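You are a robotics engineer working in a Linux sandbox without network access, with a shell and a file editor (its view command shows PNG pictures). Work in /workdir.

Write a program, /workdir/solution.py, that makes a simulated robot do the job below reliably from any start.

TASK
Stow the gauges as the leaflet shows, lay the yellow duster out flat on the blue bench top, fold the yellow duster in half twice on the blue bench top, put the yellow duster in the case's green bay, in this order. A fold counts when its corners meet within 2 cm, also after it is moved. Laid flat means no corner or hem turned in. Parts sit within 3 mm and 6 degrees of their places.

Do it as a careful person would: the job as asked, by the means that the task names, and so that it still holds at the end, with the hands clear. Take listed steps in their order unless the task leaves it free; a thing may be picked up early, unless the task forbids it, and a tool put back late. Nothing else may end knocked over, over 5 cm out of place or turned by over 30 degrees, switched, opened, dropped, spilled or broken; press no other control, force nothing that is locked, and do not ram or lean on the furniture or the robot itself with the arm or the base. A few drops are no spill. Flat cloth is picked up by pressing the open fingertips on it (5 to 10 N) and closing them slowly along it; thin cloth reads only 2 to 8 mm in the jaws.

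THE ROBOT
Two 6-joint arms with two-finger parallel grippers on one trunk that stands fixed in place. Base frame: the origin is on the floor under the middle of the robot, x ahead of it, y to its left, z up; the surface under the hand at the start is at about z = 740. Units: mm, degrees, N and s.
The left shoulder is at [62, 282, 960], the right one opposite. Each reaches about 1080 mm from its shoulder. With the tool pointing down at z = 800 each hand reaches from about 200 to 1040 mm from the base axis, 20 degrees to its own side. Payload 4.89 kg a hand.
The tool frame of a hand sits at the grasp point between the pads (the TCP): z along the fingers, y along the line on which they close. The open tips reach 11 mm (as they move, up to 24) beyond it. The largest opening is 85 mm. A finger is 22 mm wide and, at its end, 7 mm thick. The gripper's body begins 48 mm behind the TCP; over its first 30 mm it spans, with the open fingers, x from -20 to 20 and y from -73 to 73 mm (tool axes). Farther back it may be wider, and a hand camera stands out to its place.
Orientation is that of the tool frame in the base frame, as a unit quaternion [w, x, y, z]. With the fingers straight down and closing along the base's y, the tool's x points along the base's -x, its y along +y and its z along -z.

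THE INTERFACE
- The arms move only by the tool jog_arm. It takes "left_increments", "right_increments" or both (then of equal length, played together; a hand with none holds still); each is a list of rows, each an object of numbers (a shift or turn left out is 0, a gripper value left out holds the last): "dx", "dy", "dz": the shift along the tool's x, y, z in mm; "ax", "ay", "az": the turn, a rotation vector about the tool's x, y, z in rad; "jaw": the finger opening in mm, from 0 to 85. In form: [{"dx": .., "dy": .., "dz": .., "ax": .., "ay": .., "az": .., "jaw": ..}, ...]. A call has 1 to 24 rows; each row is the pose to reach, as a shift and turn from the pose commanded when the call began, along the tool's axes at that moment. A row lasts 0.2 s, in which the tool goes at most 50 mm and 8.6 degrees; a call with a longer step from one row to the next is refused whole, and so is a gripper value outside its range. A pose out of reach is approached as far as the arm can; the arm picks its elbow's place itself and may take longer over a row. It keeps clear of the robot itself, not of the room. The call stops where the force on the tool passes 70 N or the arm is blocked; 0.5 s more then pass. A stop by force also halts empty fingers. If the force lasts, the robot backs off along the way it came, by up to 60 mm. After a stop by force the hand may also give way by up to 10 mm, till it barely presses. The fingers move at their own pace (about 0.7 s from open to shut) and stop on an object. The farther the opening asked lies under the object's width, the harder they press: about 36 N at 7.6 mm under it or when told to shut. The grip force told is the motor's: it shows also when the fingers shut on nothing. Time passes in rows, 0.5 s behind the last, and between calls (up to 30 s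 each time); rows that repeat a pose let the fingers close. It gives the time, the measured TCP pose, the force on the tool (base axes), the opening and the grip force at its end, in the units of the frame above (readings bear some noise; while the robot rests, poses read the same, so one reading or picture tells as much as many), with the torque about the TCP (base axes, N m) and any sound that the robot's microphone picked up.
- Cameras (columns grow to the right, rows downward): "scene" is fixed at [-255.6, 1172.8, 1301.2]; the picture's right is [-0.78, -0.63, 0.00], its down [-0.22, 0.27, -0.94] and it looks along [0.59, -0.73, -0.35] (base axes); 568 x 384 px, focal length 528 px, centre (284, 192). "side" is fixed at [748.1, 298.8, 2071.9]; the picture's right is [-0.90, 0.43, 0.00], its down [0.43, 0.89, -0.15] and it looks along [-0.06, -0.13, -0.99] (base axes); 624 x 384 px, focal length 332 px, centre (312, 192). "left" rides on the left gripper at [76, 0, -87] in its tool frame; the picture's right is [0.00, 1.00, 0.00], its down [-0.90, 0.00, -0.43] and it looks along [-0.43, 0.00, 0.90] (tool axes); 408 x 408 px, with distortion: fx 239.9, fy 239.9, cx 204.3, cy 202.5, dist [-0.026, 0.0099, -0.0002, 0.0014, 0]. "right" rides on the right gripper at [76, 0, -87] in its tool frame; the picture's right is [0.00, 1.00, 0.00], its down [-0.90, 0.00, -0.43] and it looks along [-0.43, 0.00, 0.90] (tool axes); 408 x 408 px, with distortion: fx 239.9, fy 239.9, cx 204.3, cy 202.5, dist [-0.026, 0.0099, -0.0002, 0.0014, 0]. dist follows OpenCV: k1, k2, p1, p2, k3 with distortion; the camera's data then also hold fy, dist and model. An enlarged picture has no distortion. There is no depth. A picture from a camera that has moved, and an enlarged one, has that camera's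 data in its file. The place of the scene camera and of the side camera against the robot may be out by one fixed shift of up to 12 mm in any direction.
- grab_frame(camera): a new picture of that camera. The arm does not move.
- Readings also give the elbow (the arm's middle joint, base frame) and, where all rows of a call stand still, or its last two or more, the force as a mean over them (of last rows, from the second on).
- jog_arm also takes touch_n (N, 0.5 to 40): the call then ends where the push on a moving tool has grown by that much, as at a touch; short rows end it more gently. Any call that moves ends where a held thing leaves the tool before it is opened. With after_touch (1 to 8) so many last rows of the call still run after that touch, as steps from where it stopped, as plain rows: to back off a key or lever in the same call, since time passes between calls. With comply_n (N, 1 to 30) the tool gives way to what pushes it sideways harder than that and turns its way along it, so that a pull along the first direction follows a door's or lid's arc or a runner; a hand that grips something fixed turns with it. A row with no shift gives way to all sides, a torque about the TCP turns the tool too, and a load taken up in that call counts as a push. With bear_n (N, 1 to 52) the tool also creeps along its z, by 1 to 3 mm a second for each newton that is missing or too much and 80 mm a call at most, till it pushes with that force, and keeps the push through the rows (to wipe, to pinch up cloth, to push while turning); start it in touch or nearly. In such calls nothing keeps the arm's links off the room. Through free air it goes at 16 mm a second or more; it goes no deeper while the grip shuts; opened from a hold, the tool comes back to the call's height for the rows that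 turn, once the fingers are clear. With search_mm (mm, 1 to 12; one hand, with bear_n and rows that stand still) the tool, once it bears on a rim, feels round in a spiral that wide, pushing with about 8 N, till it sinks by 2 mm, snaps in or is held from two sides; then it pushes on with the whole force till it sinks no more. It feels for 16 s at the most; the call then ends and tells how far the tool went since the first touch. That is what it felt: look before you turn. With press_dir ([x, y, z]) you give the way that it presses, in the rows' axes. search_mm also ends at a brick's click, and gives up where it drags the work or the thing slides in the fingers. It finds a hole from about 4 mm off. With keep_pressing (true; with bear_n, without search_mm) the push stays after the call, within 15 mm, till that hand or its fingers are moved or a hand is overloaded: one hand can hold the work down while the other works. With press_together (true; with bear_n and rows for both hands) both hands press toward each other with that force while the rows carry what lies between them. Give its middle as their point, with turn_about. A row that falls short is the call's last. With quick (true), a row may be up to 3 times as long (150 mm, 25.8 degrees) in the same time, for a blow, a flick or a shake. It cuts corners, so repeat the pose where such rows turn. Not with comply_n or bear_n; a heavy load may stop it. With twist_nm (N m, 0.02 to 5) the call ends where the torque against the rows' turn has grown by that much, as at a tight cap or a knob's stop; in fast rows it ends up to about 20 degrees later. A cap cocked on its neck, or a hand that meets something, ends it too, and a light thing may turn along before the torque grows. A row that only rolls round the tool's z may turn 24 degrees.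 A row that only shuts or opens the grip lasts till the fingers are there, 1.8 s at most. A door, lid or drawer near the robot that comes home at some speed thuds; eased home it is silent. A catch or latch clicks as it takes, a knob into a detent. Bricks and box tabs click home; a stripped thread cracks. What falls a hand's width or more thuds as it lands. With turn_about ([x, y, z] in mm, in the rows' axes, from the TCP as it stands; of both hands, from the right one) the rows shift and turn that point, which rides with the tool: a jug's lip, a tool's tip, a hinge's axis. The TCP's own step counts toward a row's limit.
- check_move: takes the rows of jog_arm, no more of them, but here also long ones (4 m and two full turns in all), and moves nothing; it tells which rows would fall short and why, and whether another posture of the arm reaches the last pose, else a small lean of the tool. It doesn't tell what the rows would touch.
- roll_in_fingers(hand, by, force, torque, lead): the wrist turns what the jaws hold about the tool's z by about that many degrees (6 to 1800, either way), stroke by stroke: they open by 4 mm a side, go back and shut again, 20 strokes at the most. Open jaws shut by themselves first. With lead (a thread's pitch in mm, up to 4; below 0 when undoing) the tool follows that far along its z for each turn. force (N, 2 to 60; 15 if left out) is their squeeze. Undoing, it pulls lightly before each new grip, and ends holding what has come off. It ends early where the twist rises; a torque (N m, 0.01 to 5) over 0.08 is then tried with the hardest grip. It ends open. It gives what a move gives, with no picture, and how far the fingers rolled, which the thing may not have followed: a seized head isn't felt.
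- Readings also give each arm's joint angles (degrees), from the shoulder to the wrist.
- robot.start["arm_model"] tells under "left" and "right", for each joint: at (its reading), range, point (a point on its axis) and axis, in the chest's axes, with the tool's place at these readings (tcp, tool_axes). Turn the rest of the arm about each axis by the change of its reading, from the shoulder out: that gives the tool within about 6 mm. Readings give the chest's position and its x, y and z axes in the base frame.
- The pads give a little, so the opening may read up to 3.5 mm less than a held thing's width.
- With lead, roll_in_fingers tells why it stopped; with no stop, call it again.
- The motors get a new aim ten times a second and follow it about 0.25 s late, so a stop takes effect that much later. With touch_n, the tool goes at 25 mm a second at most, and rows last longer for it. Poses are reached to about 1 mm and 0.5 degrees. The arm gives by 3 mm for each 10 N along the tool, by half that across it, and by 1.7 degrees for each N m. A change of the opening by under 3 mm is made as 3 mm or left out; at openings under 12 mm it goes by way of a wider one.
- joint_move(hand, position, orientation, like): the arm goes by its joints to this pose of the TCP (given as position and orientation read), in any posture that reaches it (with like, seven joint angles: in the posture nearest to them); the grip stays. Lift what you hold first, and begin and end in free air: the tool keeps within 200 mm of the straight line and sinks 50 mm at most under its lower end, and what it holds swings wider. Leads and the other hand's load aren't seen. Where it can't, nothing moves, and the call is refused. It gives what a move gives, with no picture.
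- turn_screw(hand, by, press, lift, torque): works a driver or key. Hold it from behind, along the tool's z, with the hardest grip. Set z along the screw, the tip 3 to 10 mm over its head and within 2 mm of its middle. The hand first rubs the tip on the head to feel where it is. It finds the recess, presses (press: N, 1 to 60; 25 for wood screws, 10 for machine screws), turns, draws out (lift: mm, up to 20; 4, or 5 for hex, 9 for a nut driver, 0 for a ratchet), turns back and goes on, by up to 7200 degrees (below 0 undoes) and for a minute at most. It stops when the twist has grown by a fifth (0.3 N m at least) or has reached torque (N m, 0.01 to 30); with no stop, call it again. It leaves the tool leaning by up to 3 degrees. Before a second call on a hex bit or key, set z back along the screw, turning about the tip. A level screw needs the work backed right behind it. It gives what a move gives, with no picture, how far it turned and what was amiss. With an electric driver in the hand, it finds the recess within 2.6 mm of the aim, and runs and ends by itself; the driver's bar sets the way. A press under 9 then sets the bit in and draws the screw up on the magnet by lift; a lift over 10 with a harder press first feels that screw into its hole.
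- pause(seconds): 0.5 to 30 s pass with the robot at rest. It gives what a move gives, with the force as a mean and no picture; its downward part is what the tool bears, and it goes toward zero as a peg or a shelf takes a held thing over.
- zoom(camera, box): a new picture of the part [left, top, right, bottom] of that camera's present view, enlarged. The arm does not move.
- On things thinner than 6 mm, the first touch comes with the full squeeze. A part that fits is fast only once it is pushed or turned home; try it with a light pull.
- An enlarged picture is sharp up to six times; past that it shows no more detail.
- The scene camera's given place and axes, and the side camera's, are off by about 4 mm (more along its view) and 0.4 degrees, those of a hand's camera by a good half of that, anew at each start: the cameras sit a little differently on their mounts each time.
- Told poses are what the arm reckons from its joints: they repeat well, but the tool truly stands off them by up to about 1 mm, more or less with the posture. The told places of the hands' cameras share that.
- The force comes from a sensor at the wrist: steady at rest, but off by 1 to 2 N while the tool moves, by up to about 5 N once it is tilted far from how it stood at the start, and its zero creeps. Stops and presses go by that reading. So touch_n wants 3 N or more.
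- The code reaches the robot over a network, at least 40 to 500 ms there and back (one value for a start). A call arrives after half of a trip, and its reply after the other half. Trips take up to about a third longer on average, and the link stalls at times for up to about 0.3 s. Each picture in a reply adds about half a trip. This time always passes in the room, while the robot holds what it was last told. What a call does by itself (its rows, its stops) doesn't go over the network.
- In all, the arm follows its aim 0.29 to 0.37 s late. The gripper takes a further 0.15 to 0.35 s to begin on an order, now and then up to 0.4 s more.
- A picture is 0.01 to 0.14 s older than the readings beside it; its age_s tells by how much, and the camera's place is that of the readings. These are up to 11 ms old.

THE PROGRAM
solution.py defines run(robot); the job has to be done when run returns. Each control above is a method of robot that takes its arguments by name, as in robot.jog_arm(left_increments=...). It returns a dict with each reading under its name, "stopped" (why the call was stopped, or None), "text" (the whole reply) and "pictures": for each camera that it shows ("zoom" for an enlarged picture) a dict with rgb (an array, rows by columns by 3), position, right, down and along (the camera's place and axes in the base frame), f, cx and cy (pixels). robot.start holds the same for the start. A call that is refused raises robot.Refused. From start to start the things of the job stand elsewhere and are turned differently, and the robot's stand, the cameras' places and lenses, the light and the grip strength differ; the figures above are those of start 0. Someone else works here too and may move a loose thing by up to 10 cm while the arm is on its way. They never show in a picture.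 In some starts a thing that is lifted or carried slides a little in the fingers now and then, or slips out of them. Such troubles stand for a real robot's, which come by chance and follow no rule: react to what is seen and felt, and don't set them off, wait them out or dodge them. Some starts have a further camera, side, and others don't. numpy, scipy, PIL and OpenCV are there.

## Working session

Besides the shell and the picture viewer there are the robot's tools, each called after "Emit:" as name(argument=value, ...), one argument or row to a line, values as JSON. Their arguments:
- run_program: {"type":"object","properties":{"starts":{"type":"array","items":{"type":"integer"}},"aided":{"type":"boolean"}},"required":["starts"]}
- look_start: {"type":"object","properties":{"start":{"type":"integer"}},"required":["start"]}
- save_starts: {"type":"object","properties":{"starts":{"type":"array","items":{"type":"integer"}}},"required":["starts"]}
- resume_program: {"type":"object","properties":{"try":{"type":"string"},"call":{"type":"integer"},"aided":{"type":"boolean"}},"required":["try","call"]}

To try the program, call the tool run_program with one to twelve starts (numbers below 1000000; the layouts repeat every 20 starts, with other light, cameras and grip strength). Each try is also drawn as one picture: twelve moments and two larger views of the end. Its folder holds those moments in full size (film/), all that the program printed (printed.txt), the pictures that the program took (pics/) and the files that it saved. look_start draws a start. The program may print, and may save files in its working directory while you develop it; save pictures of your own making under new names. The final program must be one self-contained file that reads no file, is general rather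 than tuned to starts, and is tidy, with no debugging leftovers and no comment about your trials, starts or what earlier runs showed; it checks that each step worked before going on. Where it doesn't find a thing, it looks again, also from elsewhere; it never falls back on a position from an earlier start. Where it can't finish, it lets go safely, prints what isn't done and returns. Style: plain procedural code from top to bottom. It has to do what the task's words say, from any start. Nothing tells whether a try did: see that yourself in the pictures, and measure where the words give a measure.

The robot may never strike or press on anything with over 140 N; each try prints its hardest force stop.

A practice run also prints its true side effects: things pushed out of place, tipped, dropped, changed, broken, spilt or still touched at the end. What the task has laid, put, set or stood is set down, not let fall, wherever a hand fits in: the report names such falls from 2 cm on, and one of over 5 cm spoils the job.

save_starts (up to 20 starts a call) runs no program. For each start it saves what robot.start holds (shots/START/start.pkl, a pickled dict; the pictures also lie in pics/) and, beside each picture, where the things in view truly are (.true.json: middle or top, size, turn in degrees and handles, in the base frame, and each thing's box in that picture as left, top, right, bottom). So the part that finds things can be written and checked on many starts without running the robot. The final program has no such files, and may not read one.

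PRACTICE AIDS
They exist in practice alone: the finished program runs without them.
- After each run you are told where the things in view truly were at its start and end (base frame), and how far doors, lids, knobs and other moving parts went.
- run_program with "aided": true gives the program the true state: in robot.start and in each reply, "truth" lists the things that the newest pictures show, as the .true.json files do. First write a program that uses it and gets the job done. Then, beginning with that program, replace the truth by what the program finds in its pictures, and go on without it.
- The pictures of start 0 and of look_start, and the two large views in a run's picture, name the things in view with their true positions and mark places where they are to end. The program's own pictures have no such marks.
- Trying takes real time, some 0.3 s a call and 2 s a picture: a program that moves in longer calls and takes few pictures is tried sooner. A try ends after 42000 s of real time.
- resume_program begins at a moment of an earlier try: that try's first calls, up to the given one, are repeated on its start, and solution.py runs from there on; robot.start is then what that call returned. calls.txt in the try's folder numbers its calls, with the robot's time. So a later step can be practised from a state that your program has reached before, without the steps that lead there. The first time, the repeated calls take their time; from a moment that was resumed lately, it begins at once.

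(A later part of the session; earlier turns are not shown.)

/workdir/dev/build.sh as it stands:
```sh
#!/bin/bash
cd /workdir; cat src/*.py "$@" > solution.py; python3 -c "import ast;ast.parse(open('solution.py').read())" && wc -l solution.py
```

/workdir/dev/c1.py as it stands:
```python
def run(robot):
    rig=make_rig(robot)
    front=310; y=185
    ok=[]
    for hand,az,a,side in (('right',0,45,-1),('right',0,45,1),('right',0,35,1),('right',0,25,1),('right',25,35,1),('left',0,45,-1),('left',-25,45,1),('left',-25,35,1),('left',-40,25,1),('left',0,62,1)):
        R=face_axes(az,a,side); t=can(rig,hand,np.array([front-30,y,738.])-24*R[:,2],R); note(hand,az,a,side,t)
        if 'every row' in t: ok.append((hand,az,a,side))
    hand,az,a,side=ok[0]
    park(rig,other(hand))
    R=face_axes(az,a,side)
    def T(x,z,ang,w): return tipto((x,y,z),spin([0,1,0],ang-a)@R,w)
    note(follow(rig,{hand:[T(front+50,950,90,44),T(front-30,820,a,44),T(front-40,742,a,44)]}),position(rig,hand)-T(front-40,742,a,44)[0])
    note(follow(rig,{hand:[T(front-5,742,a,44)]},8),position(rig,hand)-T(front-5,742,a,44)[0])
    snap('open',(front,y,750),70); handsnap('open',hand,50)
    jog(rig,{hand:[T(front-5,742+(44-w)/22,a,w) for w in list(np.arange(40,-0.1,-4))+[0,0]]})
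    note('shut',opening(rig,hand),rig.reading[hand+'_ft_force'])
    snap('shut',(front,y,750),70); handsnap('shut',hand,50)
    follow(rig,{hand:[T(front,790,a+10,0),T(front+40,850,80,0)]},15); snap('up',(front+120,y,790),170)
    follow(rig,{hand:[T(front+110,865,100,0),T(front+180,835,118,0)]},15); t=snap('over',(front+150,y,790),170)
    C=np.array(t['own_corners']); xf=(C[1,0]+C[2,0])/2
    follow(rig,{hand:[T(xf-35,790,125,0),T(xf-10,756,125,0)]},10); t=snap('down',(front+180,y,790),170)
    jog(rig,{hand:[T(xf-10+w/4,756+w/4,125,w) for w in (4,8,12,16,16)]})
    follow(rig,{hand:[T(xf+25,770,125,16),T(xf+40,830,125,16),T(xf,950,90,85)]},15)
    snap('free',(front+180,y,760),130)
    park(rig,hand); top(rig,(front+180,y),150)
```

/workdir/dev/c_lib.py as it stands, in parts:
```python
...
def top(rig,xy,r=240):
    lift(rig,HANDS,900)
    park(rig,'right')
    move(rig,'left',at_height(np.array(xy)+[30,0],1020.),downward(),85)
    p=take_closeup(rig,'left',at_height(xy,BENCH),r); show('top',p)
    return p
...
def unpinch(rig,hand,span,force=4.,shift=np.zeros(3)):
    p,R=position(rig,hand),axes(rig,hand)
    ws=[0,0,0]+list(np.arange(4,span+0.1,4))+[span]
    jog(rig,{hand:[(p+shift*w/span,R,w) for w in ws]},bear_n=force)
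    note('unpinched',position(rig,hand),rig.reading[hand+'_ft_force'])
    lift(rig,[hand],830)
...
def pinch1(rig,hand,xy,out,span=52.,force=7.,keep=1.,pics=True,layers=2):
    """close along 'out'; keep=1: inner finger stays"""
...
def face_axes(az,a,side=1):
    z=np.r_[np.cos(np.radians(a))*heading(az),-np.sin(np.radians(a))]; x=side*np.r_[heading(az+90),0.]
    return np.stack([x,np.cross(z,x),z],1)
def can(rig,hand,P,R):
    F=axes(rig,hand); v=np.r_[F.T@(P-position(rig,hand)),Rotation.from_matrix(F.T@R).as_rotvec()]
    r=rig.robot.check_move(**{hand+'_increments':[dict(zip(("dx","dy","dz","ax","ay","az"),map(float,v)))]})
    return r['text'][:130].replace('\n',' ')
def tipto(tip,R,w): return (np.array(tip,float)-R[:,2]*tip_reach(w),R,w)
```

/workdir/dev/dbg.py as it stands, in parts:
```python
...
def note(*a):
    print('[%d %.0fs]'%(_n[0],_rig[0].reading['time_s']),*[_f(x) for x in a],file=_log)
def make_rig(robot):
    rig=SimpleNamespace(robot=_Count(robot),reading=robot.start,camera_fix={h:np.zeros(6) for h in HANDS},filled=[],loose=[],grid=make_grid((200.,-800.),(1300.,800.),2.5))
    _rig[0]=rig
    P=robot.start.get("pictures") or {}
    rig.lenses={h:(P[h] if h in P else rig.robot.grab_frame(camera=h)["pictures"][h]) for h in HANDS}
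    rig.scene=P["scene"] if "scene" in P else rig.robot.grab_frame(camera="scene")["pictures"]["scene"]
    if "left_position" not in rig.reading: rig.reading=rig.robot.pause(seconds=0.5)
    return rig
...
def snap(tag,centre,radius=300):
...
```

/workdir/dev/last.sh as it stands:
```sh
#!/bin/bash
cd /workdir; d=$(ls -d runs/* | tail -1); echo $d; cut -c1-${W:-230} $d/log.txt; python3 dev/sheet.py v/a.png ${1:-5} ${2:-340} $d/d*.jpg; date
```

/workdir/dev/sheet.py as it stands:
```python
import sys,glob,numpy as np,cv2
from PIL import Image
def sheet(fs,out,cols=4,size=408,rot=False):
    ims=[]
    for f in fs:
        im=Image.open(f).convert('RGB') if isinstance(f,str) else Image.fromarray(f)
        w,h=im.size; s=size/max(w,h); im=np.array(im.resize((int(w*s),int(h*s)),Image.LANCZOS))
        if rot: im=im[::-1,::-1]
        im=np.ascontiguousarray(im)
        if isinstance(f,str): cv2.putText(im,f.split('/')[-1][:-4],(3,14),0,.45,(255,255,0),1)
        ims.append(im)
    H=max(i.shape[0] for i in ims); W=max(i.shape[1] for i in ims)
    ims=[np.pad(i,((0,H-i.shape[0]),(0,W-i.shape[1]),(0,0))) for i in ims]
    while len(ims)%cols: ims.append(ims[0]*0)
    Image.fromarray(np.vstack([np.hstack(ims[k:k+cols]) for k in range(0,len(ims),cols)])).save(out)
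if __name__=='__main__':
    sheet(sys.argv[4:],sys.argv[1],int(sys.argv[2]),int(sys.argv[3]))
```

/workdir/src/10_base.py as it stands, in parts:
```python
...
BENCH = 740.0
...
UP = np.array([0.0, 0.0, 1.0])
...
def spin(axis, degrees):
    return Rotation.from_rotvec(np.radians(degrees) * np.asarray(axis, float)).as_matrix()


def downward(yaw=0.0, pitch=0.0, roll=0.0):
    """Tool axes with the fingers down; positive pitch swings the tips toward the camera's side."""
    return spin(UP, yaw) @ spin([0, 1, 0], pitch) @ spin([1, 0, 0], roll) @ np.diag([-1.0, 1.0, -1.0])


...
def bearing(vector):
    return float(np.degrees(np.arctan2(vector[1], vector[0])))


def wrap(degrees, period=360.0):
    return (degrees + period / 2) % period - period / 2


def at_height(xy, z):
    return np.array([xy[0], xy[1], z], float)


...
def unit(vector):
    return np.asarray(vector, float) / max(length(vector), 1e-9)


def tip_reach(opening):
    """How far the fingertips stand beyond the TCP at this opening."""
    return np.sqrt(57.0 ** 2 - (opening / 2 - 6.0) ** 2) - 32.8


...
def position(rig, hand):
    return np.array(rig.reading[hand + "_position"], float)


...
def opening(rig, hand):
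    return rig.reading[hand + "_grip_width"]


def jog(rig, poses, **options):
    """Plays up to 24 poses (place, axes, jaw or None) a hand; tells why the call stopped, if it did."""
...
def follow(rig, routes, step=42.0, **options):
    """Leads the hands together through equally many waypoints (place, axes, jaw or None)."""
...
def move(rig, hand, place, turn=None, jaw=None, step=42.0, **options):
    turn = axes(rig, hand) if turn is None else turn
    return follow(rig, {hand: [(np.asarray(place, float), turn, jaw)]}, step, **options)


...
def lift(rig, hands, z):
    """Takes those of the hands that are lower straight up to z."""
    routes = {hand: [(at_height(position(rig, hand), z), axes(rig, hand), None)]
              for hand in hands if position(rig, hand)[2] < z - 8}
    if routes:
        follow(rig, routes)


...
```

```bash
cd /workdir && dev/last.sh 4 400
```

```text
runs/024_start42
[4 570s] right 0 45 -1 right hand would fall short: row 1 (row 1: the arm would meet the other arm; short by 20.0 mm and 3.0 degrees; no clear posture re
[5 570s] right 0 45 1 right hand would fall short: row 1 (row 1: the arm would meet the other arm; short by 14.0 mm and 2.0 degrees; no clear posture re
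[6 570s] right 0 35 1 right hand would fall short: row 1 (row 1: the arm would meet the robot's body; short by 32.0 mm and 4.0 degrees; no clear posture
[7 570s] right 0 25 1 right hand would fall short: row 1 (row 1: the arm would meet the robot's body; short by 111.0 mm and 16.0 degrees; no clear postu
[8 570s] right 25 35 1 right hand would fall short: row 1 (row 1: the arm would meet the robot's body; short by 65.0 mm and 8.0 degrees; no clear posture
[9 570s] left 0 45 -1 left hand would fall short: row 1 (row 1: the arm would meet the robot's body; short by 99.0 mm and 28.0 degrees; no clear posture
[10 570s] left -25 45 1 left hand would fall short: row 1 (row 1: the arm would meet the robot's body; short by 105.0 mm and 103.0 degrees; no clear postu
[11 570s] left -25 35 1 left hand would fall short: row 1 (row 1: the arm would meet the robot's body; short by 111.0 mm and 109.0 degrees; no clear postu
[12 570s] left -40 25 1 left hand would fall short: row 1 (row 1: the arm would meet the robot's body; short by 106.0 mm and 96.0 degrees; no clear postur
[13 570s] left 0 62 1 left hand would fall short: row 1 (row 1: the arm would meet the robot's body; short by 31.0 mm and 36.0 degrees; no clear posture
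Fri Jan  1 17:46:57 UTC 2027Traceback (most recent call last):
  File "/workdir/dev/sheet.py", line 17, in <module>
    sheet(sys.argv[4:],sys.argv[1],int(sys.argv[2]),int(sys.argv[3]))
    ~~~~~^^^^^^^^^^^^^^^^^^^^^^^^^^^^^^^^^^^^^^^^^^^^^^^^^^^^^^^^^^^^
  File "/workdir/dev/sheet.py", line 6, in sheet
    im=Image.open(f).convert('RGB') if isinstance(f,str) else Image.fromarray(f)
       ~~~~~~~~~~^^^
    fp = builtins.open(filename, "rb")
FileNotFoundError: [Errno 2] No such file or directory: 'runs/024_start42/d*.jpg'
```

View /workdir/v/a.png

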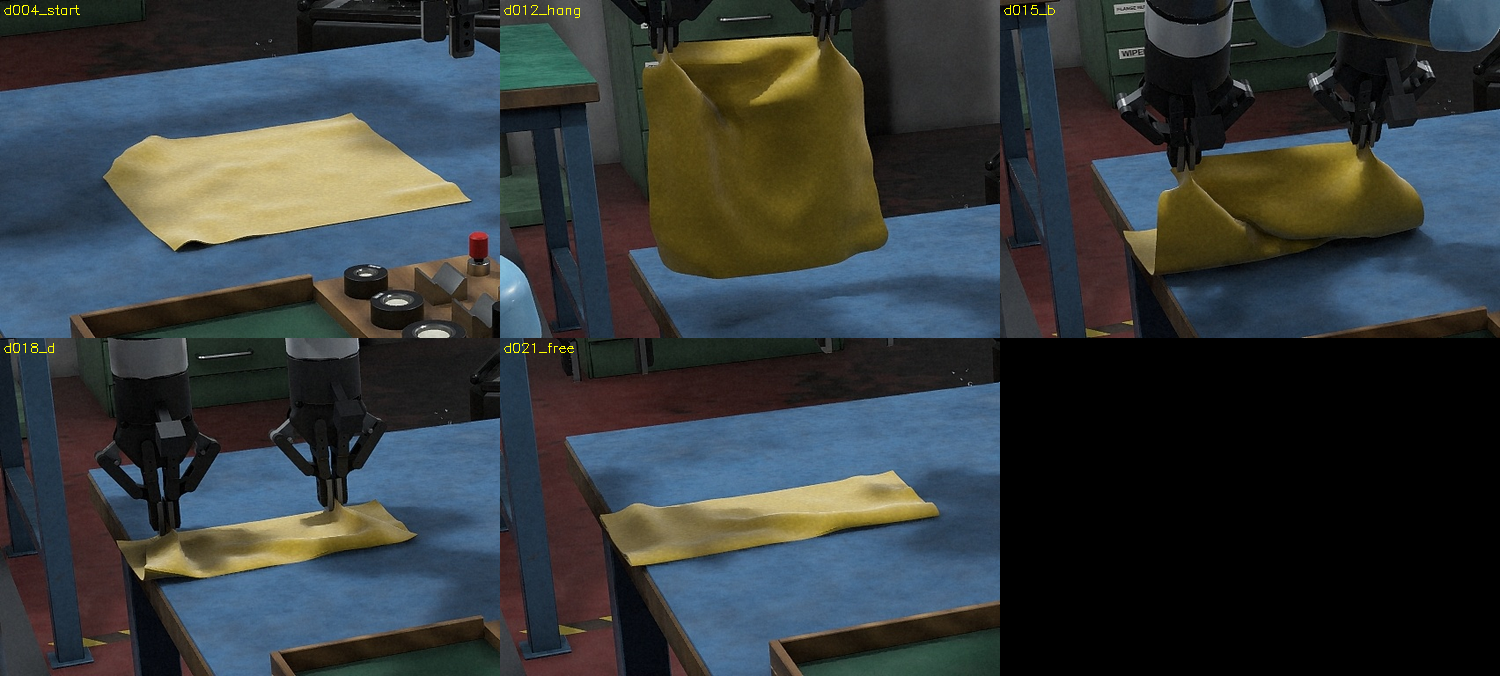

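```bash
cd /workdir && python3 - <<'EOF'
s=open('dev/c1.py').read()
a=s.index("    ok=[]"); b=s.index("    R=face_axes(az,a,side)\n    def T")
s=s[:a]+"""    move(rig,'left',[600,600,1040.],downward())
    hand,az,a,side='right',0,45,1
    for aa in (45,38,30):
        R=face_axes(az,aa,side); note(aa,can(rig,hand,np.array([front-30,y,738.])-24*R[:,2],R))
"""+s[b:]
open('dev/c1.py','w').write(s)
EOF
dev/build.sh dev/dbg.py dev/c_lib.py dev/c1.py
```

```text
1123 solution.py
```

Emit:
resume_program(
  try="023_start42",
  call=290,
  aided=true,
)

```text
start 42: the program crashed; ended at 583 s after 9 calls; force stops 0; side effects: none; picture: runs/025_start42/film.png
truly, at the start (base frame, mm): small setting ring middle [357.0, -471.0, 748.0], turned 126.0 degrees; small master plug middle [652.0, -37.0, 762.0], turned -32.0 degrees; middle setting ring middle [677.0, -417.0, 748.0], turned -143.0 degrees; middle master plug middle [782.0, 44.0, 762.0], turned 101.0 degrees; large setting ring middle [460.0, -417.0, 748.0], turned -4.0 degrees; large master plug middle [658.0, 90.0, 762.0], turned -133.0 degrees; small vee block middle [746.0, -66.0, 755.0], turned -91.0 degrees; small vee block middle [555.0, -51.0, 755.0], turned 112.0 degrees; cylinder square middle [484.0, -98.0, 763.0], turned 71.0 degrees; yellow duster middle [455.0, 289.0, 756.0], its own corners [[487.0, 356.0, 741.0], [539.0, 242.0, 749.0], [470.0, 154.0, 741.0], [343.0, 365.0, 741.0]], 42% lying open; blue bench top top [650.0, -60.0, 740.0], turned -90.0 degrees; case's green bay top [443.0, -270.0, 750.0], turned -90.0 degrees; wooden case middle [515.0, -270.0, 757.0], turned -90.0 degrees
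truly, at the end (base frame, mm): small setting ring middle [564.0, -202.0, 770.0], turned 125.0 degrees; small master plug middle [659.0, -205.0, 772.0], turned -31.0 degrees; middle setting ring middle [563.0, -262.0, 770.0], turned -145.0 degrees; middle master plug middle [659.0, -266.0, 772.0], turned 102.0 degrees; large setting ring middle [563.0, -328.0, 770.0], turned -5.0 degrees; large master plug middle [659.0, -329.0, 772.0], turned -134.0 degrees; small vee block middle [613.0, -232.0, 765.0], turned 90.0 degrees; small vee block middle [613.0, -300.0, 765.0], turned -91.0 degrees; cylinder square middle [612.0, -345.0, 773.0], turned 69.0 degrees; yellow duster middle [431.0, 188.0, 742.0], its own corners [[289.0, 250.0, 745.0], [571.0, 250.0, 744.0], [575.0, 261.0, 744.0], [288.0, 250.0, 743.0]], 51% lying open; blue bench top top [650.0, -60.0, 740.0], turned -90.0 degrees; case's green bay top [440.0, -266.0, 750.0], turned -90.0 degrees
Traceback (most recent call last):
  File "solution.py", line 1110, in run
    note(follow(rig,{hand:[T(front+50,950,90,44),T(front-30,820,a,44),T(front-40,742,a,44)]}),position(rig,hand)-T(front-40,742,a,44)[0])
         ~~~~~~^^^^^^^^^^^^^^^^^^^^^^^^^^^^^^^^^^^^^^^^^^^^^^^^^^^^^^^^^^^^^^^^^^^^^^^^^^^^^^
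  File "solution.py", line 111, in follow
    stopped = jog(rig, {hand: series[first:first + 24] for hand, series in poses.items()}, **options)
  File "solution.py", line 90, in jog
    rig.reading = rig.robot.jog_arm(**arguments, **options)
                  ~~~~~~~~~~~~~~~~~^^^^^^^^^^^^^^^^^^^^^^^^
  File "solution.py", line 944, in f
    return v(**kw)
Refused: row 1 steps farther than a row can; nothing moved
```

```bash
cd /workdir && dev/last.sh 4 400
```

```text
runs/025_start42
[5 576s] 45 right hand would fall short: row 1 (row 1: the arm would meet the robot's body; short by 9.0 mm and 1.0 degrees; no clear posture 
[6 576s] 38 right hand would fall short: row 1 (row 1: the arm would meet the robot's body; short by 22.0 mm and 3.0 degrees; no clear posture
[7 576s] 30 right hand would fall short: row 1 (row 1: the arm would meet the robot's body; short by 69.0 mm and 10.0 degrees; no clear postur
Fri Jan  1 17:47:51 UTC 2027Traceback (most recent call last):
  File "/workdir/dev/sheet.py", line 17, in <module>
    sheet(sys.argv[4:],sys.argv[1],int(sys.argv[2]),int(sys.argv[3]))
    ~~~~~^^^^^^^^^^^^^^^^^^^^^^^^^^^^^^^^^^^^^^^^^^^^^^^^^^^^^^^^^^^^
  File "/workdir/dev/sheet.py", line 6, in sheet
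    im=Image.open(f).convert('RGB') if isinstance(f,str) else Image.fromarray(f)
       ~~~~~~~~~~^^^
    fp = builtins.open(filename, "rb")
FileNotFoundError: [Errno 2] No such file or directory: 'runs/025_start42/d*.jpg'
```

View /workdir/v/a.png

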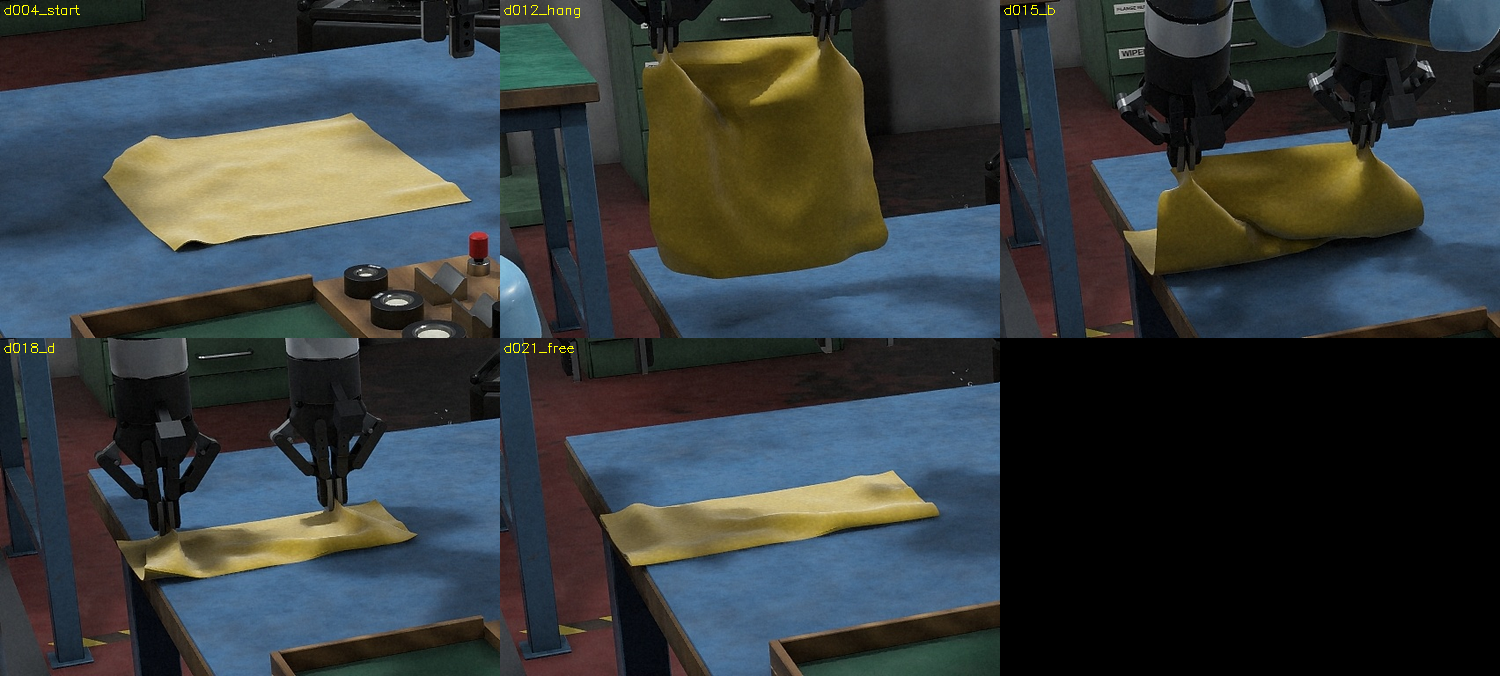

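```bash
cd /workdir && cat > dev/c1.py <<'EOF'
def run(robot):
    rig=make_rig(robot)
    for xy,out,force,span in (((480,225),(1,0),25.,52.),((380,222),(1,0),45.,44.)):
        pinch1(rig,'left',np.array(xy,float),out,span,force,keep=0.,pics=False)
        move(rig,'left',position(rig,'left')+25*UP,step=10)
        snap('up',(xy[0],xy[1],770),130)
        move(rig,'left',position(rig,'left')-42*UP,step=10)
        unpinch(rig,'left',span,5.)
        snap('free',(430,190,750),150)
EOF
dev/build.sh dev/dbg.py dev/c_lib.py dev/c1.py
```

```text
1109 solution.py
```

Emit:
resume_program(
  try="023_start42",
  call=290,
  aided=true,
)

```text
start 42: the program ran to its end; ended at 633 s after 26 calls; force stops 1, the hardest at 86 N; side effects: none; picture: runs/026_start42/film.png
truly, at the start (base frame, mm): small setting ring middle [357.0, -471.0, 748.0], turned 126.0 degrees; small master plug middle [652.0, -37.0, 762.0], turned -32.0 degrees; middle setting ring middle [677.0, -417.0, 748.0], turned -143.0 degrees; middle master plug middle [782.0, 44.0, 762.0], turned 101.0 degrees; large setting ring middle [460.0, -417.0, 748.0], turned -4.0 degrees; large master plug middle [658.0, 90.0, 762.0], turned -133.0 degrees; small vee block middle [746.0, -66.0, 755.0], turned -91.0 degrees; small vee block middle [555.0, -51.0, 755.0], turned 112.0 degrees; cylinder square middle [484.0, -98.0, 763.0], turned 71.0 degrees; yellow duster middle [455.0, 289.0, 756.0], its own corners [[487.0, 356.0, 741.0], [539.0, 242.0, 749.0], [470.0, 154.0, 741.0], [343.0, 365.0, 741.0]], 42% lying open; blue bench top top [650.0, -60.0, 740.0], turned -90.0 degrees; case's green bay top [443.0, -270.0, 750.0], turned -90.0 degrees; wooden case middle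 [515.0, -270.0, 757.0], turned -90.0 degrees
truly, at the end (base frame, mm): small setting ring middle [564.0, -202.0, 770.0], turned 125.0 degrees; small master plug middle [659.0, -205.0, 772.0], turned -31.0 degrees; middle setting ring middle [563.0, -262.0, 770.0], turned -145.0 degrees; middle master plug middle [659.0, -266.0, 772.0], turned 102.0 degrees; large setting ring middle [563.0, -328.0, 770.0], turned -5.0 degrees; large master plug middle [659.0, -329.0, 772.0], turned -134.0 degrees; small vee block middle [613.0, -232.0, 765.0], turned 90.0 degrees; small vee block middle [613.0, -300.0, 765.0], turned -91.0 degrees; cylinder square middle [612.0, -345.0, 773.0], turned 69.0 degrees; yellow duster middle [438.0, 202.0, 743.0], its own corners [[318.0, 274.0, 748.0], [556.0, 269.0, 743.0], [569.0, 279.0, 743.0], [324.0, 273.0, 742.0]], 49% lying open; blue bench top top [650.0, -60.0, 740.0], turned -90.0 degrees; case's green bay top [440.0, -266.0, 750.0], turned -90.0 degrees; wooden case middle [511.0, -266.0, 757.0], turned -90.0 degrees
```

```bash
cd /workdir && dev/last.sh 4 400
```

```text
runs/026_start42
[7 582s] pressed [480.9 224.9 762.2] [-1.3, 1.3, 21.0]
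[8 589s] shut [481.9 224.6 766.4] 4.5 [-6.8, 0.4, 36.2]
[9 590s] up 4.5
[11 592s] TRUTH up {'centre': [442.0, 203.0, 750.0], 'top_z': 800.0, 'own_corners': [[325.0, 278.0, 744.0], [513.0, 272.0, 758.0], [516.0, 289.0, 743.0], [322.0, 276.0, 743.0]], 'lies_open': 0.44}
[13 599s] unpinched [480.4 224.9 763.3] [-0.3, -0.1, 3.1]
[15 601s] TRUTH free {'centre': [440.0, 198.0, 743.0], 'top_z': 760.0, 'own_corners': [[309.0, 268.0, 745.0], [553.0, 265.0, 743.0], [567.0, 277.0, 744.0], [306.0, 265.0, 744.0]], 'lies_open': 0.49}
[18 608s] pressed [380.8 222.3 763. ] [-0.5, 0.1, 19.2]
[19 611s] shut [382.6 222.  728.1] 87.2 [-1.6, 0.8, 7.9]
[20 612s] up 56.8
[22 614s] TRUTH up {'centre': [439.0, 200.0, 744.0], 'top_z': 763.0, 'own_corners': [[319.0, 274.0, 744.0], [554.0, 267.0, 743.0], [567.0, 278.0, 744.0], [324.0, 272.0, 742.0]], 'lies_open': 0.49}
[24 631s] unpinched [381.5 221.9 764.1] [-0.2, -0.1, 3.4]
[26 632s] TRUTH free {'centre': [438.0, 202.0, 743.0], 'top_z': 761.0, 'own_corners': [[318.0, 274.0, 748.0], [556.0, 269.0, 743.0], [569.0, 279.0, 743.0], [324.0, 273.0, 742.0]], 'lies_open': 0.49}
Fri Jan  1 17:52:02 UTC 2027
```

View /workdir/v/a.png

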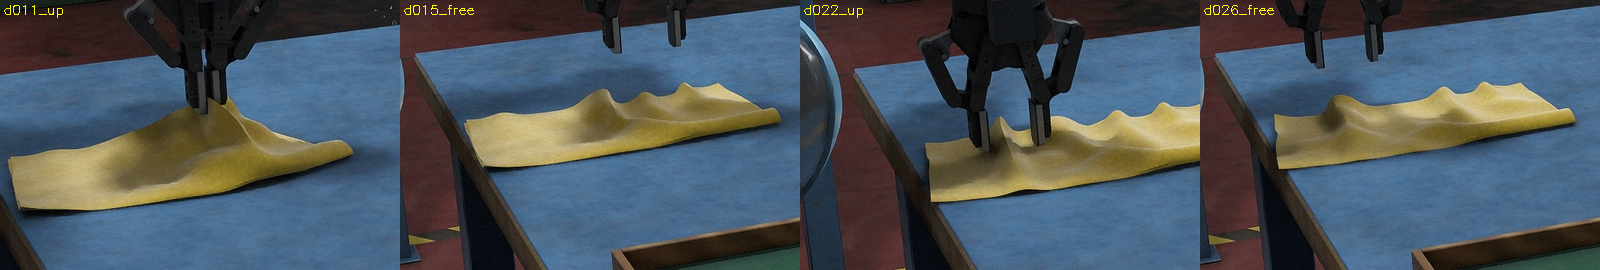

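```bash
cd /workdir
cat >> dev/c_lib.py <<'EOF'
def pinchc(rig,hand,xy,out,span=52.,force=20.,keep=0.,layers=2,rate=4):
    out=unit(out); turn=downward(wrap(bearing(out)-90,180))
    def P(z): return at_height(xy,BENCH+z+tip_reach(span))
    follow(rig,{hand:[(P(80),turn,span),(P(18),turn,span)]},30)
    move(rig,hand,P(2+2*layers),turn,step=5)
    jog(rig,{hand:[(P(2+2*layers),turn,span)]*6},bear_n=force)
    note('pressed',position(rig,hand),rig.reading[hand+'_ft_force'])
    Q=position(rig,hand)
    jog(rig,{hand:[(Q-keep*np.r_[out,0]*(span-w)/2,turn,w) for w in [span]+list(np.arange(span-rate,-0.1,-rate))+[0,0]]},bear_n=force)
    note('shut',position(rig,hand),opening(rig,hand),rig.reading[hand+'_ft_force'],rig.reading['stopped'])
    move(rig,hand,position(rig,hand)+20*UP,turn,step=10)
    note('up',opening(rig,hand))
    return turn
EOF
cat > dev/c1.py <<'EOF'
def run(robot):
    rig=make_rig(robot)
    hand='left'; X,Y=431.,195.
    R=pinchc(rig,hand,np.array([X,Y]),(1,0),60.,20.)
    move(rig,hand,[X,Y,850],step=15); snap('up',(X,Y,790),130)
    move(rig,hand,[X,Y,925],step=15); snap('hang',(X,Y,830),130)
    def T(x,z,ang,w=0): return tipto((X+x,Y,z),spin([0,1,0],ang)@R,w)
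    follow(rig,{hand:[T(0,890,25),T(40,862,30),T(80,835,35)]},15); snap('a',(X+60,Y,800),130)
    follow(rig,{hand:[T(130,795,40),T(175,765,45),T(190,754,45)]},15); snap('b',(X+130,Y,780),130)
    jog(rig,{hand:[T(190+w/4,754+w/4,45,w) for w in (8,12,16,20,20,20)]})
    follow(rig,{hand:[T(240,775,45,20),T(250,830,45,20),T(200,950,0,85)]},15)
    snap('free',(X+140,Y,760),130)
    top(rig,(X+140,Y),130)
EOF
dev/build.sh dev/dbg.py dev/c_lib.py dev/c1.py
```

```text
1126 solution.py
```

Emit:
resume_program(
  try="023_start42",
  call=290,
  aided=true,
)

```text
start 42: the program ran to its end; ended at 678 s after 22 calls; force stops 0; side effects: none; picture: runs/027_start42/film.png
truly, at the start (base frame, mm): small setting ring middle [357.0, -471.0, 748.0], turned 126.0 degrees; small master plug middle [652.0, -37.0, 762.0], turned -32.0 degrees; middle setting ring middle [677.0, -417.0, 748.0], turned -143.0 degrees; middle master plug middle [782.0, 44.0, 762.0], turned 101.0 degrees; large setting ring middle [460.0, -417.0, 748.0], turned -4.0 degrees; large master plug middle [658.0, 90.0, 762.0], turned -133.0 degrees; small vee block middle [746.0, -66.0, 755.0], turned -91.0 degrees; small vee block middle [555.0, -51.0, 755.0], turned 112.0 degrees; cylinder square middle [484.0, -98.0, 763.0], turned 71.0 degrees; yellow duster middle [455.0, 289.0, 756.0], its own corners [[487.0, 356.0, 741.0], [539.0, 242.0, 749.0], [470.0, 154.0, 741.0], [343.0, 365.0, 741.0]], 42% lying open; blue bench top top [650.0, -60.0, 740.0], turned -90.0 degrees; case's green bay top [443.0, -270.0, 750.0], turned -90.0 degrees; wooden case middle [515.0, -270.0, 757.0], turned -90.0 degrees
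truly, at the end (base frame, mm): small setting ring middle [564.0, -202.0, 770.0], turned 125.0 degrees; small master plug middle [659.0, -205.0, 772.0], turned -31.0 degrees; middle setting ring middle [563.0, -262.0, 770.0], turned -145.0 degrees; middle master plug middle [659.0, -266.0, 772.0], turned 102.0 degrees; large setting ring middle [563.0, -328.0, 770.0], turned -5.0 degrees; large master plug middle [659.0, -329.0, 772.0], turned -134.0 degrees; small vee block middle [613.0, -232.0, 765.0], turned 90.0 degrees; small vee block middle [613.0, -300.0, 765.0], turned -91.0 degrees; cylinder square middle [612.0, -345.0, 773.0], turned 69.0 degrees; yellow duster middle [573.0, 188.0, 751.0], its own corners [[499.0, 254.0, 748.0], [536.0, 242.0, 741.0], [496.0, 246.0, 741.0], [490.0, 244.0, 745.0]], 27% lying open; blue bench top top [650.0, -60.0, 740.0], turned -90.0 degrees; case's green bay top [440.0, -266.0, 750.0], turned -90.0 degrees; wooden case middle [511.0, -266.0, 757.0], turned -90.0 degrees
```

```bash
cd /workdir && dev/last.sh 3 420
```

```text
runs/027_start42
[7 584s] pressed [432.5 194.7 759.8] [-1.1, 0.6, 18.7]
[8 651s] shut [432.4 194.5 754.7] 54.7 [0.1, -1.0, 19.6] None
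[9 653s] up 3.2
[11 655s] TRUTH up {'centre': [426.0, 188.0, 780.0], 'top_z': 850.0, 'own_corners': [[360.0, 260.0, 744.0], [486.0, 245.0, 743.0], [508.0, 248.0, 744.0], [358.0, 260.0, 743.0]], 'lies_open': 0.27}
[13 658s] TRUTH hang {'centre': [428.0, 190.0, 847.0], 'top_z': 926.0, 'own_corners': [[408.0, 253.0, 780.0], [447.0, 244.0, 802.0], [446.0, 250.0, 770.0], [416.0, 243.0, 770.0]], 'lies_open': 0.09}
[15 662s] TRUTH a {'centre': [492.0, 185.0, 790.0], 'top_z': 865.0, 'own_corners': [[446.0, 253.0, 742.0], [494.0, 235.0, 741.0], [456.0, 247.0, 741.0], [436.0, 240.0, 741.0]], 'lies_open': 0.16}
[17 666s] TRUTH b {'centre': [571.0, 188.0, 752.0], 'top_z': 791.0, 'own_corners': [[498.0, 255.0, 748.0], [535.0, 243.0, 741.0], [495.0, 247.0, 741.0], [489.0, 246.0, 745.0]], 'lies_open': 0.26}
[20 673s] TRUTH free {'centre': [573.0, 188.0, 751.0], 'top_z': 783.0, 'own_corners': [[499.0, 254.0, 748.0], [536.0, 242.0, 741.0], [496.0, 246.0, 741.0], [490.0, 244.0, 745.0]], 'lies_open': 0.27}
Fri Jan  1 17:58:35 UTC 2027
```

View /workdir/v/a.png

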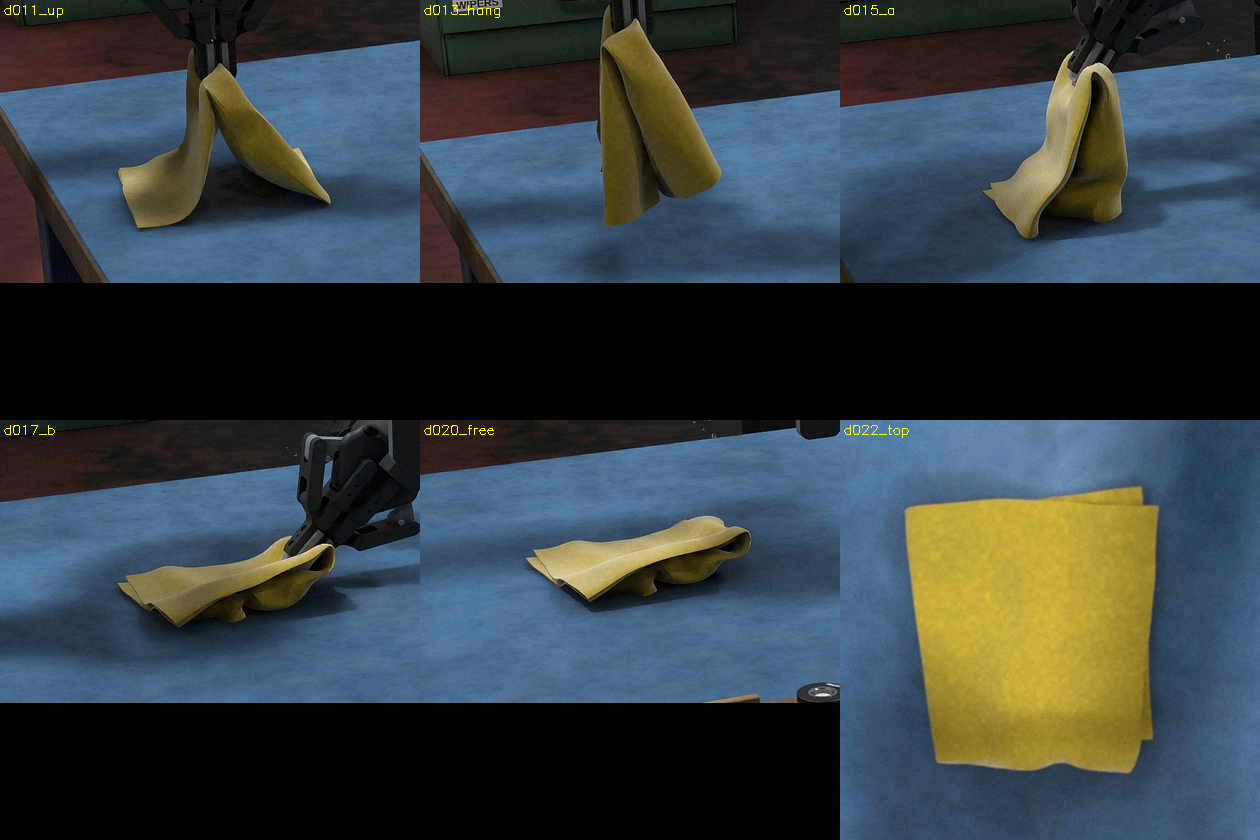

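```bash
cd /workdir
cat >> dev/c_lib.py <<'EOF'
def iron(rig,hand,pts,yaw,force=6.,span=0.):
    R=downward(yaw)
    for xy in pts:
        follow(rig,{hand:[tipto(at_height(xy,BENCH+35),R,span)]})
        follow(rig,{hand:[tipto(at_height(xy,BENCH+2),R,span)]},8)
        follow(rig,{hand:[tipto(at_height(xy,BENCH+35),R,span)]})
EOF
cat > dev/c1.py <<'EOF'
def run(robot):
    rig=make_rig(robot)
    hand='left'; X,Y=431.,200.; front=310
    follow(rig,{hand:[tipto((500,132,830),downward(90),40)]})
    iron(rig,hand,[(480,132),(545,135)],90,span=40.)
    lift(rig,[hand],900)
    snap('ironed',(X,Y,750),130)
    R=pinchc(rig,hand,np.array([X,Y]),(1,0),52.,13.)
    move(rig,hand,[X,Y,940],step=15); snap('hang',(X,Y,830),130)
    def T(x,z,ang,w=0): return tipto((front+x,Y,z),spin([0,1,0],ang)@R,w)
    note(follow(rig,{hand:[T(-45,915,0),T(-45,810,0)]},20),position(rig,hand)); snap('edge',(front,Y,780),130)
    follow(rig,{hand:[T(0,800,20),T(50,795,35)]},15); snap('a',(front+30,Y,780),130)
    follow(rig,{hand:[T(120,775,45),T(190,754,45)]},15); snap('b',(front+130,Y,760),130)
    jog(rig,{hand:[T(190+w/4,754+w/4,45,w) for w in (8,12,16,20,20,20)]})
    follow(rig,{hand:[T(240,775,45,20),T(250,830,45,20),T(200,950,0,85)]},15)
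    snap('free',(front+130,Y,760),130)
    top(rig,(front+130,Y),130)
EOF
dev/build.sh dev/dbg.py dev/c_lib.py dev/c1.py
```

```text
1136 solution.py
```

Emit:
resume_program(
  try="023_start42",
  call=290,
  aided=true,
)

```text
start 42: the program ran to its end; ended at 631 s after 31 calls; force stops 0; side effects: none; picture: runs/028_start42/film.png
truly, at the start (base frame, mm): small setting ring middle [357.0, -471.0, 748.0], turned 126.0 degrees; small master plug middle [652.0, -37.0, 762.0], turned -32.0 degrees; middle setting ring middle [677.0, -417.0, 748.0], turned -143.0 degrees; middle master plug middle [782.0, 44.0, 762.0], turned 101.0 degrees; large setting ring middle [460.0, -417.0, 748.0], turned -4.0 degrees; large master plug middle [658.0, 90.0, 762.0], turned -133.0 degrees; small vee block middle [746.0, -66.0, 755.0], turned -91.0 degrees; small vee block middle [555.0, -51.0, 755.0], turned 112.0 degrees; cylinder square middle [484.0, -98.0, 763.0], turned 71.0 degrees; yellow duster middle [455.0, 289.0, 756.0], its own corners [[487.0, 356.0, 741.0], [539.0, 242.0, 749.0], [470.0, 154.0, 741.0], [343.0, 365.0, 741.0]], 42% lying open; blue bench top top [650.0, -60.0, 740.0], turned -90.0 degrees; case's green bay top [443.0, -270.0, 750.0], turned -90.0 degrees; wooden case middle [515.0, -270.0, 757.0], turned -90.0 degrees
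truly, at the end (base frame, mm): small setting ring middle [564.0, -202.0, 770.0], turned 125.0 degrees; small master plug middle [659.0, -205.0, 772.0], turned -31.0 degrees; middle setting ring middle [563.0, -262.0, 770.0], turned -145.0 degrees; middle master plug middle [659.0, -266.0, 772.0], turned 102.0 degrees; large setting ring middle [563.0, -328.0, 770.0], turned -5.0 degrees; large master plug middle [659.0, -329.0, 772.0], turned -134.0 degrees; small vee block middle [613.0, -232.0, 765.0], turned 90.0 degrees; small vee block middle [613.0, -300.0, 765.0], turned -91.0 degrees; cylinder square middle [612.0, -345.0, 773.0], turned 69.0 degrees; yellow duster middle [447.0, 191.0, 749.0], its own corners [[384.0, 264.0, 748.0], [383.0, 239.0, 741.0], [375.0, 247.0, 742.0], [375.0, 258.0, 748.0]], 26% lying open; blue bench top top [650.0, -60.0, 740.0], turned -90.0 degrees; case's green bay top [440.0, -266.0, 750.0], turned -90.0 degrees; wooden case middle [511.0, -266.0, 757.0], turned -90.0 degrees
```

```bash
cd /workdir && dev/last.sh 4 380
```

```text
runs/028_start42
[12 585s] TRUTH ironed {'centre': [431.0, 188.0, 742.0], 'top_z': 752.0, 'own_corners': [[289.0, 250.0, 745.0], [571.0, 250.0, 744.0], [575.0, 261.0, 744.0], [288.0, 250.0, 743.0]], 'lies_open': 0.51}
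[16 597s] pressed [431.3 199.8 762.4] [-1.9, 0.6, 13.1]
[17 603s] shut [431.3 200.1 766.3] 2.4 [0.2, -0.3, 4.0] None
[18 604s] up 2.4
[20 608s] TRUTH hang {'centre': [432.0, 193.0, 860.0], 'top_z': 937.0, 'own_corners': [[412.0, 251.0, 797.0], [449.0, 251.0, 795.0], [428.0, 259.0, 792.0], [414.0, 242.0, 788.0]], 'lies_open': 0.12}
[21 612s] None [265.4 199.9 833.8]
[22 612s] TRUTH edge {'centre': [271.0, 191.0, 759.0], 'top_z': 831.0, 'own_corners': [[243.0, 253.0, 692.0], [279.0, 221.0, 697.0], [270.0, 233.0, 683.0], [246.0, 243.0, 682.0]], 'lies_open': 0.13}
[24 615s] TRUTH a {'centre': [325.0, 191.0, 758.0], 'top_z': 810.0, 'own_corners': [[273.0, 260.0, 715.0], [286.0, 227.0, 713.0], [281.0, 235.0, 703.0], [272.0, 254.0, 705.0]], 'lies_open': 0.18}
[26 619s] TRUTH b {'centre': [446.0, 191.0, 750.0], 'top_z': 786.0, 'own_corners': [[383.0, 263.0, 746.0], [382.0, 238.0, 741.0], [374.0, 247.0, 742.0], [374.0, 258.0, 746.0]], 'lies_open': 0.25}
[29 626s] TRUTH free {'centre': [447.0, 191.0, 749.0], 'top_z': 787.0, 'own_corners': [[384.0, 264.0, 748.0], [383.0, 239.0, 741.0], [375.0, 247.0, 742.0], [375.0, 258.0, 748.0]], 'lies_open': 0.26}
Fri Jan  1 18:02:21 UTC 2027
```

View /workdir/v/a.png

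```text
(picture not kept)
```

```bash
cd /workdir
cat > dev/c1.py <<'EOF'
def run(robot):
    rig=make_rig(robot)
    hand='left'; X,Y=431.,152.; front=310
    R=pinchc(rig,hand,np.array([X,Y]),(1,0),52.,14.)
    move(rig,hand,[X,Y,950],step=15); snap('hang',(X,Y+30,850),130)
    def T(x,z,ang,w=0): return tipto((front+x,Y,z),spin([0,1,0],ang)@R,w)
    note(follow(rig,{hand:[T(-50,925,20),T(-50,845,25)]},20),position(rig,hand)); snap('edge',(front,Y+30,780),130)
    follow(rig,{hand:[T(0,840,35),T(80,830,45)]},15); snap('a',(front+30,Y+30,780),130)
    follow(rig,{hand:[T(160,795,45),T(220,756,45)]},15); snap('b',(front+160,Y+30,760),130)
    jog(rig,{hand:[T(220+w/4,756+w/4,45,w) for w in (8,12,16,20,20,20)]})
    follow(rig,{hand:[T(270,775,45,20),T(280,830,45,20),T(230,950,0,85)]},15)
    snap('free',(front+160,Y+30,760),130)
    top(rig,(front+160,Y+30),130)
EOF
dev/build.sh dev/dbg.py dev/c_lib.py dev/c1.py
```

```text
1132 solution.py
```

Emit:
resume_program(
  try="023_start42",
  call=290,
  aided=true,
)

```text
start 42: the program ran to its end; ended at 622 s after 22 calls; force stops 0; side effects: none; picture: runs/029_start42/film.png
truly, at the start (base frame, mm): small setting ring middle [357.0, -471.0, 748.0], turned 126.0 degrees; small master plug middle [652.0, -37.0, 762.0], turned -32.0 degrees; middle setting ring middle [677.0, -417.0, 748.0], turned -143.0 degrees; middle master plug middle [782.0, 44.0, 762.0], turned 101.0 degrees; large setting ring middle [460.0, -417.0, 748.0], turned -4.0 degrees; large master plug middle [658.0, 90.0, 762.0], turned -133.0 degrees; small vee block middle [746.0, -66.0, 755.0], turned -91.0 degrees; small vee block middle [555.0, -51.0, 755.0], turned 112.0 degrees; cylinder square middle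 [484.0, -98.0, 763.0], turned 71.0 degrees; yellow duster middle [455.0, 289.0, 756.0], its own corners [[487.0, 356.0, 741.0], [539.0, 242.0, 749.0], [470.0, 154.0, 741.0], [343.0, 365.0, 741.0]], 42% lying open; blue bench top top [650.0, -60.0, 740.0], turned -90.0 degrees; case's green bay top [443.0, -270.0, 750.0], turned -90.0 degrees; wooden case middle [515.0, -270.0, 757.0], turned -90.0 degrees
truly, at the end (base frame, mm): small setting ring middle [564.0, -202.0, 770.0], turned 125.0 degrees; small master plug middle [659.0, -205.0, 772.0], turned -31.0 degrees; middle setting ring middle [563.0, -262.0, 770.0], turned -145.0 degrees; middle master plug middle [659.0, -266.0, 772.0], turned 102.0 degrees; large setting ring middle [563.0, -328.0, 770.0], turned -5.0 degrees; large master plug middle [659.0, -329.0, 772.0], turned -134.0 degrees; small vee block middle [613.0, -232.0, 765.0], turned 90.0 degrees; small vee block middle [613.0, -300.0, 765.0], turned -91.0 degrees; cylinder square middle [612.0, -345.0, 773.0], turned 69.0 degrees; yellow duster middle [472.0, 167.0, 747.0], its own corners [[395.0, 224.0, 748.0], [395.0, 184.0, 741.0], [381.0, 211.0, 741.0], [383.0, 208.0, 748.0]], 27% lying open; blue bench top top [650.0, -60.0, 740.0], turned -90.0 degrees; case's green bay top [440.0, -266.0, 750.0], turned -90.0 degrees; wooden case middle [511.0, -266.0, 757.0], turned -90.0 degrees
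```

```bash
cd /workdir && dev/last.sh 6 300
```

```text
runs/029_start42
[7 584s] pressed [432.  151.9 762.3] [-0.9, 0.6, 14.2]
[8 593s] shut [431.9 151.7 766.2] 3.5 [-3.3, 1.1, 23.0] None
[9 594s] up 3.5
[11 598s] TRUTH hang {'centre': [434.0, 164.0, 866.0], 'top_z': 943.0, 'own_corners': [[424.0, 212.0, 789.0], [457.0, 183.0, 787.0], [443.0, 198.0, 774.0], [418.0, 205.0, 781.0]], 'lies_open': 0.11}
[12 602s] None [270.  152.1 866.1]
[13 602s] TRUTH edge {'centre': [259.0, 161.0, 783.0], 'top_z': 859.0, 'own_corners': [[247.0, 204.0, 707.0], [285.0, 175.0, 699.0], [261.0, 189.0, 689.0], [240.0, 199.0, 696.0]], 'lies_open': 0.12}
[15 606s] TRUTH a {'centre': [361.0, 164.0, 778.0], 'top_z': 842.0, 'own_corners': [[305.0, 224.0, 745.0], [304.0, 183.0, 741.0], [292.0, 212.0, 741.0], [292.0, 207.0, 746.0]], 'lies_open': 0.19}
[17 610s] TRUTH b {'centre': [472.0, 167.0, 747.0], 'top_z': 768.0, 'own_corners': [[395.0, 224.0, 747.0], [395.0, 184.0, 741.0], [382.0, 211.0, 741.0], [383.0, 208.0, 748.0]], 'lies_open': 0.26}
[20 617s] TRUTH free {'centre': [472.0, 167.0, 747.0], 'top_z': 775.0, 'own_corners': [[395.0, 224.0, 748.0], [395.0, 184.0, 741.0], [381.0, 211.0, 741.0], [383.0, 208.0, 748.0]], 'lies_open': 0.27}
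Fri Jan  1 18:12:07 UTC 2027
```

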